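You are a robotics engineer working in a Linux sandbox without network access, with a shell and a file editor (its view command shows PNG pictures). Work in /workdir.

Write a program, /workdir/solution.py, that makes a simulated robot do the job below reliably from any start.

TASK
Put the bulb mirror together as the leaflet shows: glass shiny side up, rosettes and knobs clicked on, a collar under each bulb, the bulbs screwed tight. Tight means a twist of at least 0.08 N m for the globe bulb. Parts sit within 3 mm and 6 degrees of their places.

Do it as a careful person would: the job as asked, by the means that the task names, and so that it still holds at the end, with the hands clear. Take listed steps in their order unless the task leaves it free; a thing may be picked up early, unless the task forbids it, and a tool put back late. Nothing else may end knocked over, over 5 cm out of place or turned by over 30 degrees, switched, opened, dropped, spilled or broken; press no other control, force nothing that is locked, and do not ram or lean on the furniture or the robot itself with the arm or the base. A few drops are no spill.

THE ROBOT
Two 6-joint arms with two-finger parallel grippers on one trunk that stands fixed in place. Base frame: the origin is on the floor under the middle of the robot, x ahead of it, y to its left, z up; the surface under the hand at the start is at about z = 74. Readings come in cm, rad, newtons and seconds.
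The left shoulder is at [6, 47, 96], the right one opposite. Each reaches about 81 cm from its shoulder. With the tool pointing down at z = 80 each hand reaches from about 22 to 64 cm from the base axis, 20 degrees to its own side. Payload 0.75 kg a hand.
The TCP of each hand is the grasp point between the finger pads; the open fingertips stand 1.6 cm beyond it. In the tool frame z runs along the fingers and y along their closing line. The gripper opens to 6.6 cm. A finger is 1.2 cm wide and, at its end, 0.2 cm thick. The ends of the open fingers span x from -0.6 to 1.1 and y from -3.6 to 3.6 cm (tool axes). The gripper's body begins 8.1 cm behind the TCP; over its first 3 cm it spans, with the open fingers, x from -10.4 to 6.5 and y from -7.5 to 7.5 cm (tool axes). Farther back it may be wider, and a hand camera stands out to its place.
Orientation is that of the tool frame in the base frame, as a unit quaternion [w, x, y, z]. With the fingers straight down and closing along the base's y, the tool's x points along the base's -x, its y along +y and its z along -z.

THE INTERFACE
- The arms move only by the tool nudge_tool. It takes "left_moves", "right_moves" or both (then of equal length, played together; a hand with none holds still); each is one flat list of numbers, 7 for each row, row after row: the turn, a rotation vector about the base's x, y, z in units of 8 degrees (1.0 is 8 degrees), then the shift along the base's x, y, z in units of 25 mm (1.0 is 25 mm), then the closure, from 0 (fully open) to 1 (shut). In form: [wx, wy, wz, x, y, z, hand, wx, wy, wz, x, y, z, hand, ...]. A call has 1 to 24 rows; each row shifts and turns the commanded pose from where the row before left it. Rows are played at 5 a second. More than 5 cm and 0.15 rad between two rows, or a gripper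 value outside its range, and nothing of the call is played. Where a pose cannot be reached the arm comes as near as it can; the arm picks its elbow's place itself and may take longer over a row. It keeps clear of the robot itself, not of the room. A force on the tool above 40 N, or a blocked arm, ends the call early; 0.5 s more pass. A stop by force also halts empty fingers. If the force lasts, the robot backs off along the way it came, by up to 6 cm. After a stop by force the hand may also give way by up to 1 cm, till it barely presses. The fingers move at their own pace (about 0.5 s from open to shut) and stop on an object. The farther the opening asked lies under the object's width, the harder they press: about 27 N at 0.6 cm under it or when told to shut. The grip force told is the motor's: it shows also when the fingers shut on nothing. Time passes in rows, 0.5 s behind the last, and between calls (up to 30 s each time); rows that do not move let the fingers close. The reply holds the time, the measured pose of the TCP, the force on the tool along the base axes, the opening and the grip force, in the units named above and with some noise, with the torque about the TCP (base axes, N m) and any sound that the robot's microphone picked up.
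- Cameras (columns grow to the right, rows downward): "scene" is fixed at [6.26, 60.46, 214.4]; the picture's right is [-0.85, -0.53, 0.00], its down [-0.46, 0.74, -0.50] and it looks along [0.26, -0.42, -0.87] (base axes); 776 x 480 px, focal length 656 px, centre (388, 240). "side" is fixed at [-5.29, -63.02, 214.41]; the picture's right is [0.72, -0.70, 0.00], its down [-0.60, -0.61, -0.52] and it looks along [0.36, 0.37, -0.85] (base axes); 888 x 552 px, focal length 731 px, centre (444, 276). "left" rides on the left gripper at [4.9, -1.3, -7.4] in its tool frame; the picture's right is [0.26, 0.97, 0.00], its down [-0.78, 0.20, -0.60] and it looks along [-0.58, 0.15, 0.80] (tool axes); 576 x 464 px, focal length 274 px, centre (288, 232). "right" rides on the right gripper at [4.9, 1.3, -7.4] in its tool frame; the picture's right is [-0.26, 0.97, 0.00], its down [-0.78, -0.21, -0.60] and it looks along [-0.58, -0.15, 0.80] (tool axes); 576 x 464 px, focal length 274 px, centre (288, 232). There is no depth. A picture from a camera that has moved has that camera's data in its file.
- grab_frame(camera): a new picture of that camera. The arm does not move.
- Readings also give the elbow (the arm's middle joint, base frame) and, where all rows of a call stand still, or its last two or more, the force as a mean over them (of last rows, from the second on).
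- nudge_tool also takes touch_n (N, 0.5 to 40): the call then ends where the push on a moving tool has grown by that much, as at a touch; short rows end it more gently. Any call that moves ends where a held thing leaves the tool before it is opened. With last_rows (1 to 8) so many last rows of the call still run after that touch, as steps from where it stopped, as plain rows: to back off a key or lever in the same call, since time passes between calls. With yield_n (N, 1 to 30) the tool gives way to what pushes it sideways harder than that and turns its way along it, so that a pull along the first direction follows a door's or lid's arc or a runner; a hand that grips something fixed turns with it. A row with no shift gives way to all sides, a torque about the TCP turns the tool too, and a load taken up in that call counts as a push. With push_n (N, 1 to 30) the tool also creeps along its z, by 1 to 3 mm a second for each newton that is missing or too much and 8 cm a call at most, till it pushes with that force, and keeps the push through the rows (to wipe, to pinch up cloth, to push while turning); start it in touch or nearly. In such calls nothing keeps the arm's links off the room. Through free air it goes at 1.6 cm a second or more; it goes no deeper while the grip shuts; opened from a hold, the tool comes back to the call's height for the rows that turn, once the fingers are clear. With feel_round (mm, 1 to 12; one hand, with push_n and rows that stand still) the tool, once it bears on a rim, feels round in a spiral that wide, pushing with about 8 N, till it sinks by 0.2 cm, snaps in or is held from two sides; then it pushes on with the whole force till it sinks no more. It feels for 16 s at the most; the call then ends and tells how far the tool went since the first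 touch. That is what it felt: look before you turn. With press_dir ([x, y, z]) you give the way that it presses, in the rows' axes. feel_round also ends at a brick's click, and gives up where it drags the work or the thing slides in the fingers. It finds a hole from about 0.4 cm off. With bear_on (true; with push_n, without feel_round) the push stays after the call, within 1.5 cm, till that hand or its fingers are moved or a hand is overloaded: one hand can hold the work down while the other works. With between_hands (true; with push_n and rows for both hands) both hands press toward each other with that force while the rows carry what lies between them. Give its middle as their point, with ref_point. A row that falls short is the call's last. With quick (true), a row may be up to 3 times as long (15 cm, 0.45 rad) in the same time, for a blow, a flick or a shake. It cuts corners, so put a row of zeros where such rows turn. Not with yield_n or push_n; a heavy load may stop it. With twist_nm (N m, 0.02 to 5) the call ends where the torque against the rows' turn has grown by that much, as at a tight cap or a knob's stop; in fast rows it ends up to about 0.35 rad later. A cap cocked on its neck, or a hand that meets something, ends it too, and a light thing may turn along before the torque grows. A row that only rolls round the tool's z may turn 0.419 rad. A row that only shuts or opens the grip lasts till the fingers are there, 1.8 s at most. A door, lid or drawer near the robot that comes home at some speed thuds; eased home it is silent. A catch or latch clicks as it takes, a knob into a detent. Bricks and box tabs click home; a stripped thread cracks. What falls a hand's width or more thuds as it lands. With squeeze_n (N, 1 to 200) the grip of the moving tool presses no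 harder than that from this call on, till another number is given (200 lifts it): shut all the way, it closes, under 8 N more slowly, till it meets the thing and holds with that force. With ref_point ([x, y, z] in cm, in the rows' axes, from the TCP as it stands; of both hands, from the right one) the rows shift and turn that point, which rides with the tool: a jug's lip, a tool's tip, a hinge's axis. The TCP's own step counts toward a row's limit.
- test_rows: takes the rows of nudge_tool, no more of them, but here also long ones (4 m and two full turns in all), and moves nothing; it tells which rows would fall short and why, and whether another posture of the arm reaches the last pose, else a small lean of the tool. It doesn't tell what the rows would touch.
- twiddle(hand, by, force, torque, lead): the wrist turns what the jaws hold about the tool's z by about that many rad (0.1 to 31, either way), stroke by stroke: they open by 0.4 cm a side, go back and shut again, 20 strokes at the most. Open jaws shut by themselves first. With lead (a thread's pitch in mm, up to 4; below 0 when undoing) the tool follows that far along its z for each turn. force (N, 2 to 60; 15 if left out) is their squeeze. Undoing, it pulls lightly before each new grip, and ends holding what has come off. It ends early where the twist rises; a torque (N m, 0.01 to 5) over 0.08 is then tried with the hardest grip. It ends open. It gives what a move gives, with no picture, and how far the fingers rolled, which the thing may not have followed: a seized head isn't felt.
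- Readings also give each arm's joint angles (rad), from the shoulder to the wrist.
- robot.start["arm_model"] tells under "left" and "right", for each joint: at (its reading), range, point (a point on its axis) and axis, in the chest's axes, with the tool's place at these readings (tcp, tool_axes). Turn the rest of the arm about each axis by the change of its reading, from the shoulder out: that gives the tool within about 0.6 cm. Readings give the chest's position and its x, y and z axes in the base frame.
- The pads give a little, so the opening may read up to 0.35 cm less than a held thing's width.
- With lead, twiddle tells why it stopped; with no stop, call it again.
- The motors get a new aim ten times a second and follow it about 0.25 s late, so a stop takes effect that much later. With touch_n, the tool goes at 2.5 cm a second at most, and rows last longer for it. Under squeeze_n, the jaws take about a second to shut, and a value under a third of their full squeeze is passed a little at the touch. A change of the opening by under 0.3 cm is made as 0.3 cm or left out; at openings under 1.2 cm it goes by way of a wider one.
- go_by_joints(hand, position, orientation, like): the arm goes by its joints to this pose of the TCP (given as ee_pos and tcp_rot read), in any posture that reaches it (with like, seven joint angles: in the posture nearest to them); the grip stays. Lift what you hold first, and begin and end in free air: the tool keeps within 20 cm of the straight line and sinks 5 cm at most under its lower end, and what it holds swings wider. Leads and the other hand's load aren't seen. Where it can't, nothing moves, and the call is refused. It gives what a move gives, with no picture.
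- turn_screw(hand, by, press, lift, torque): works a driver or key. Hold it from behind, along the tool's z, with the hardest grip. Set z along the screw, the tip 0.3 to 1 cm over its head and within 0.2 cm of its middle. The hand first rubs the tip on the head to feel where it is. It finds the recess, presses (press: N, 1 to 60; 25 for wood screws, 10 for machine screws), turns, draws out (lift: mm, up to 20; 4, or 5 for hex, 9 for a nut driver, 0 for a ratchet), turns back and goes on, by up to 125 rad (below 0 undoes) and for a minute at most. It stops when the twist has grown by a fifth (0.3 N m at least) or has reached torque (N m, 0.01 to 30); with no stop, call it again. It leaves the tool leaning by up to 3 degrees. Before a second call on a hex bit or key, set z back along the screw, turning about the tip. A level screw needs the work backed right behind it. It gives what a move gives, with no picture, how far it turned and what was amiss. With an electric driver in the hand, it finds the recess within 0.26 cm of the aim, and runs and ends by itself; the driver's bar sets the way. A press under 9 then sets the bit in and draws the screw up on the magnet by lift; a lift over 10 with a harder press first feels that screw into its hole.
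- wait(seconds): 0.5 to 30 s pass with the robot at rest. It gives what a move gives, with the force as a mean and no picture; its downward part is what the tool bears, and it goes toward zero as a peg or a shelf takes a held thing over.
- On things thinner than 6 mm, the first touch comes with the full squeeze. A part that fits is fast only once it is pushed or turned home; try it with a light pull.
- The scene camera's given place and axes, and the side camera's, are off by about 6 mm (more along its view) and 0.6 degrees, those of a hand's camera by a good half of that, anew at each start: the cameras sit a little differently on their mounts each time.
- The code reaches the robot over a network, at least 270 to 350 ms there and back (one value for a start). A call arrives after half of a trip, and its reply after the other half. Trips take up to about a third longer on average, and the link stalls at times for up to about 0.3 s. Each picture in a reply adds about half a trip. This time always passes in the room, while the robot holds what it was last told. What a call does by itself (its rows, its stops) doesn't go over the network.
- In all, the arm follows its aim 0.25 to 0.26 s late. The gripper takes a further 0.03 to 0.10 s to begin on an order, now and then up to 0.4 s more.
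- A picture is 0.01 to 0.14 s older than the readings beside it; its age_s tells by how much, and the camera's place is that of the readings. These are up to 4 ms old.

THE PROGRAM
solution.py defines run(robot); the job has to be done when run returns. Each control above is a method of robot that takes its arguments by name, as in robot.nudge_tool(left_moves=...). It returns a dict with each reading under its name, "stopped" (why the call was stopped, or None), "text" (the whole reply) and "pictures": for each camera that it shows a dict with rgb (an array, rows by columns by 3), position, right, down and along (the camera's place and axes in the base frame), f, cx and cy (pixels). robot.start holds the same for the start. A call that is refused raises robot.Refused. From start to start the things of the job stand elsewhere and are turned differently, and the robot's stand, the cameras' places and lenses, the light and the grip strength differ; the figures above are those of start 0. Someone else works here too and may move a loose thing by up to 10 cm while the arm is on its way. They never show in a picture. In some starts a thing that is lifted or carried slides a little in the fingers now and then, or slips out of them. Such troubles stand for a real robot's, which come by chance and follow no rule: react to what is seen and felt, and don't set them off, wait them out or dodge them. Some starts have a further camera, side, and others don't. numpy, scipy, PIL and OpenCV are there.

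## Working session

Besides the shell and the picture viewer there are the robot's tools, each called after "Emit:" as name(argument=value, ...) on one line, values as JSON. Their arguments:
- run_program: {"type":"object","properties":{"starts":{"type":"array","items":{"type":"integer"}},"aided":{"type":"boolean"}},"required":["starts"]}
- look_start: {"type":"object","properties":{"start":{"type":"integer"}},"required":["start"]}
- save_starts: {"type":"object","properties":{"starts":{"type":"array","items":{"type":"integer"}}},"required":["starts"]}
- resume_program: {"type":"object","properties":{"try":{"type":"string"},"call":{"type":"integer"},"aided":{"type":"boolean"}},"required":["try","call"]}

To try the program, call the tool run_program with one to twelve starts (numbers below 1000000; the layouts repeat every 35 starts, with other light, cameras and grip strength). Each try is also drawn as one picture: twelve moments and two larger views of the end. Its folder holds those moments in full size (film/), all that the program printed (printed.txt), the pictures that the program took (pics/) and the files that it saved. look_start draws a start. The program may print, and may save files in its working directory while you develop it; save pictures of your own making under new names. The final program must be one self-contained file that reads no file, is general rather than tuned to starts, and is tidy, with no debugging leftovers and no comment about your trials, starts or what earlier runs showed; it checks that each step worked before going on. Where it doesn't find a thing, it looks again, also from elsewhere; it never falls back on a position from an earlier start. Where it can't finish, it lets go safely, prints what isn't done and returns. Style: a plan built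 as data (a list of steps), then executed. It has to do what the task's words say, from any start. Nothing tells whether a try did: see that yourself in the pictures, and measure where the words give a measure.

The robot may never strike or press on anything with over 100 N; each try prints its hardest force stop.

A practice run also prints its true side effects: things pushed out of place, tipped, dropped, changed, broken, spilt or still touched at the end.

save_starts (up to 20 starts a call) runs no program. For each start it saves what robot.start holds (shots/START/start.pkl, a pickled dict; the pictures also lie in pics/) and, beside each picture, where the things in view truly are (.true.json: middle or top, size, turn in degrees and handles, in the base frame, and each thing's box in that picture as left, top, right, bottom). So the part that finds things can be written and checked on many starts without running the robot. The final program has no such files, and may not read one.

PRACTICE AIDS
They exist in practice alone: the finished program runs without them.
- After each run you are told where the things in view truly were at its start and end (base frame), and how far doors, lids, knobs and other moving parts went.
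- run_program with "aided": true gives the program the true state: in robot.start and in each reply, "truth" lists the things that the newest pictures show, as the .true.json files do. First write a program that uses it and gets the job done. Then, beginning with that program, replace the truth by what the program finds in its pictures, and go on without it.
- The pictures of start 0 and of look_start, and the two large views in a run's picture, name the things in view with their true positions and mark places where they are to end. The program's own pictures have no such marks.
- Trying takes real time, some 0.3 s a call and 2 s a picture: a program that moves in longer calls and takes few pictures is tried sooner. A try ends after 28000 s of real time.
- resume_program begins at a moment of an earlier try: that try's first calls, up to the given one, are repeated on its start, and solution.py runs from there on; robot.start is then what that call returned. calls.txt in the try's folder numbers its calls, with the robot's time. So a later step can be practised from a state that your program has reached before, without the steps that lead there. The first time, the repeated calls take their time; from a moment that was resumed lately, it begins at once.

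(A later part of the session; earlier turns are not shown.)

View /workdir/v/a.png

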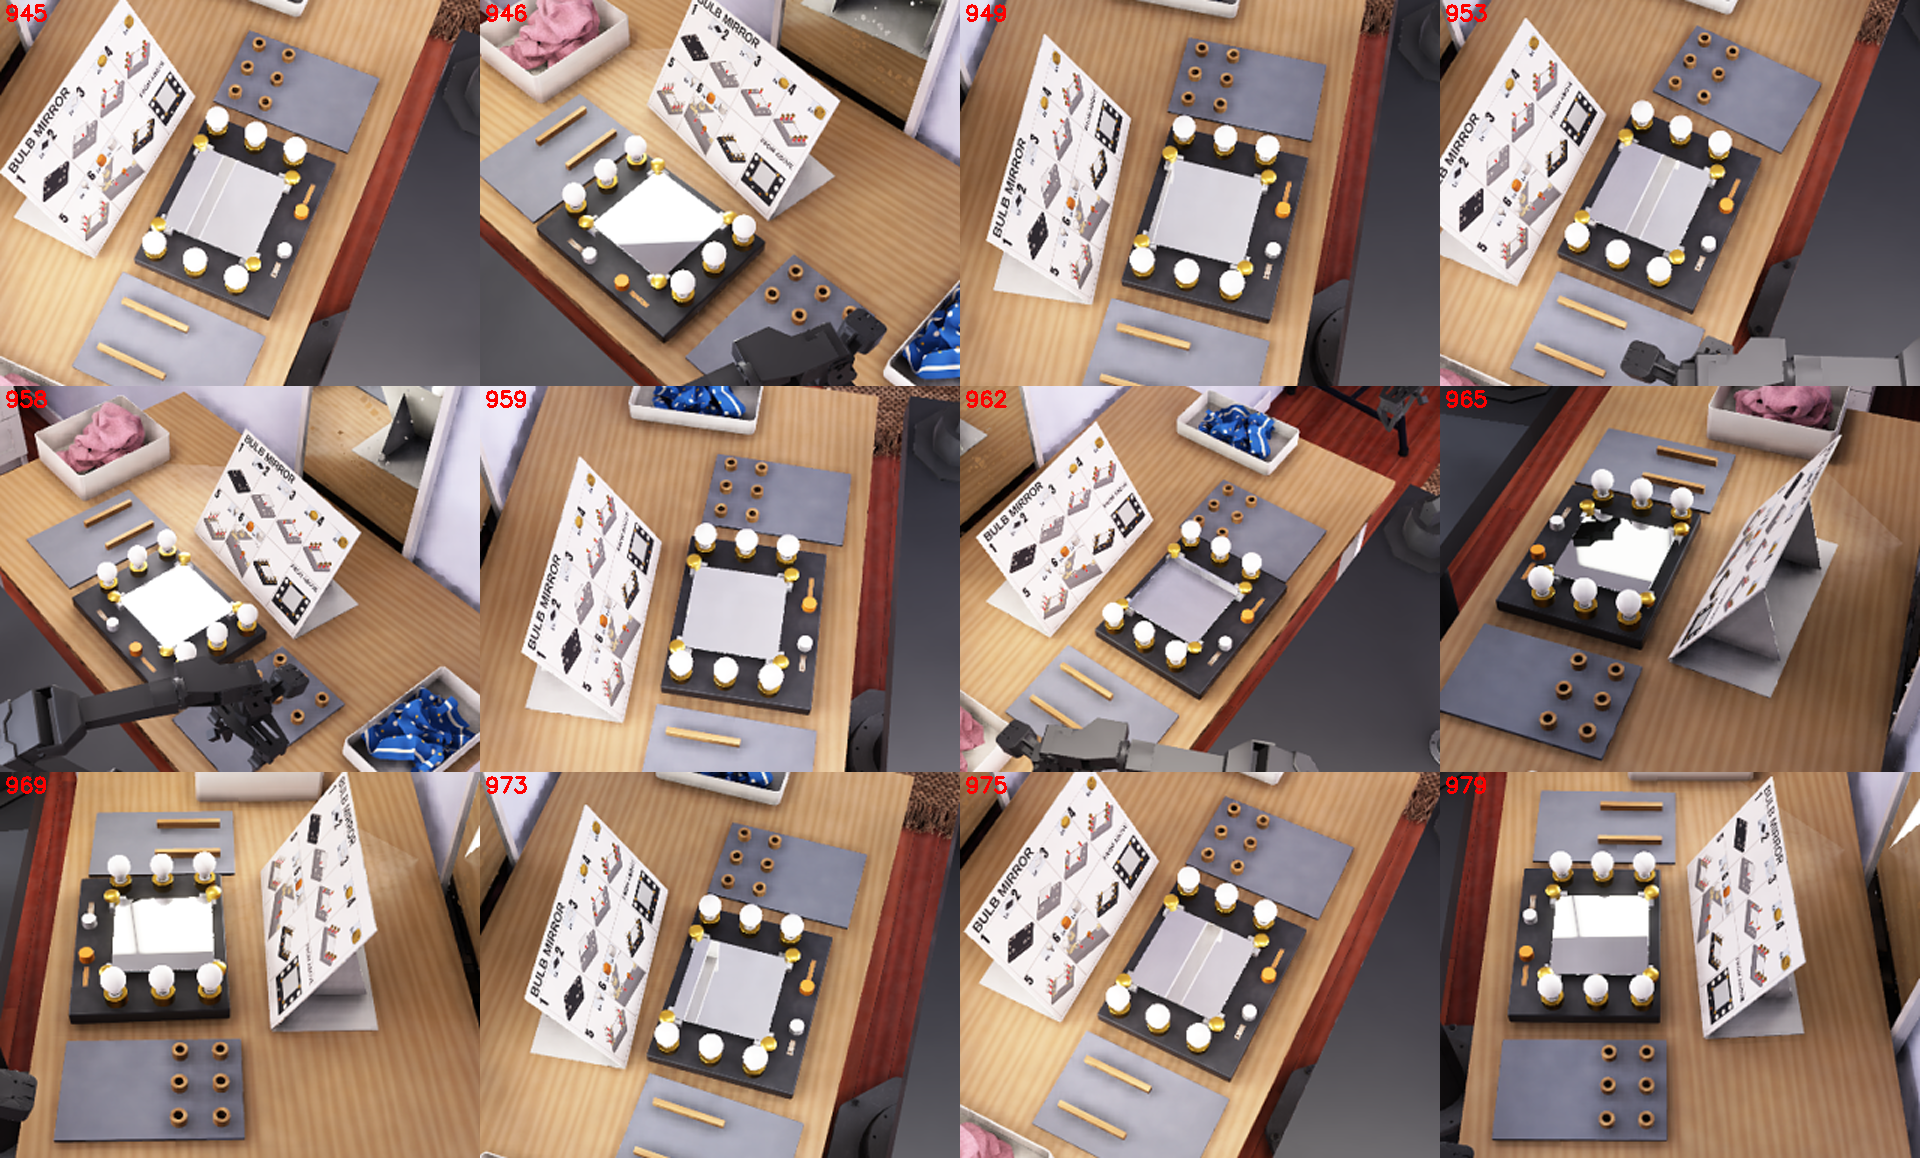

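```bash
cd /workdir; for d in runs/062_start*; do echo "== $d"; cat $d/printed.txt | cut -c1-170 | head -12; done
```

```text
== runs/062_start945
The mirror is put together.
== runs/062_start946
The mirror is put together.
== runs/062_start949
The mirror is put together.
== runs/062_start953
set the rosette at (-7.6, -10.1): the rosette is no longer where it was
The mirror is put together.
== runs/062_start958
The mirror is put together.
== runs/062_start959
The mirror is put together.
== runs/062_start962
The mirror is put together.
== runs/062_start965
The mirror is put together.
== runs/062_start969
set the bulb at (-6.0, -14.8): no bulb is within reach
The mirror is put together.
== runs/062_start973
set the orange knob at (-12.0, -4.5): the orange knob is no longer where it was
The mirror is put together.
== runs/062_start975
set the collar at (-6.0, -14.8): the collar is no longer where it was
The mirror is put together.
== runs/062_start979
The mirror is put together.
```

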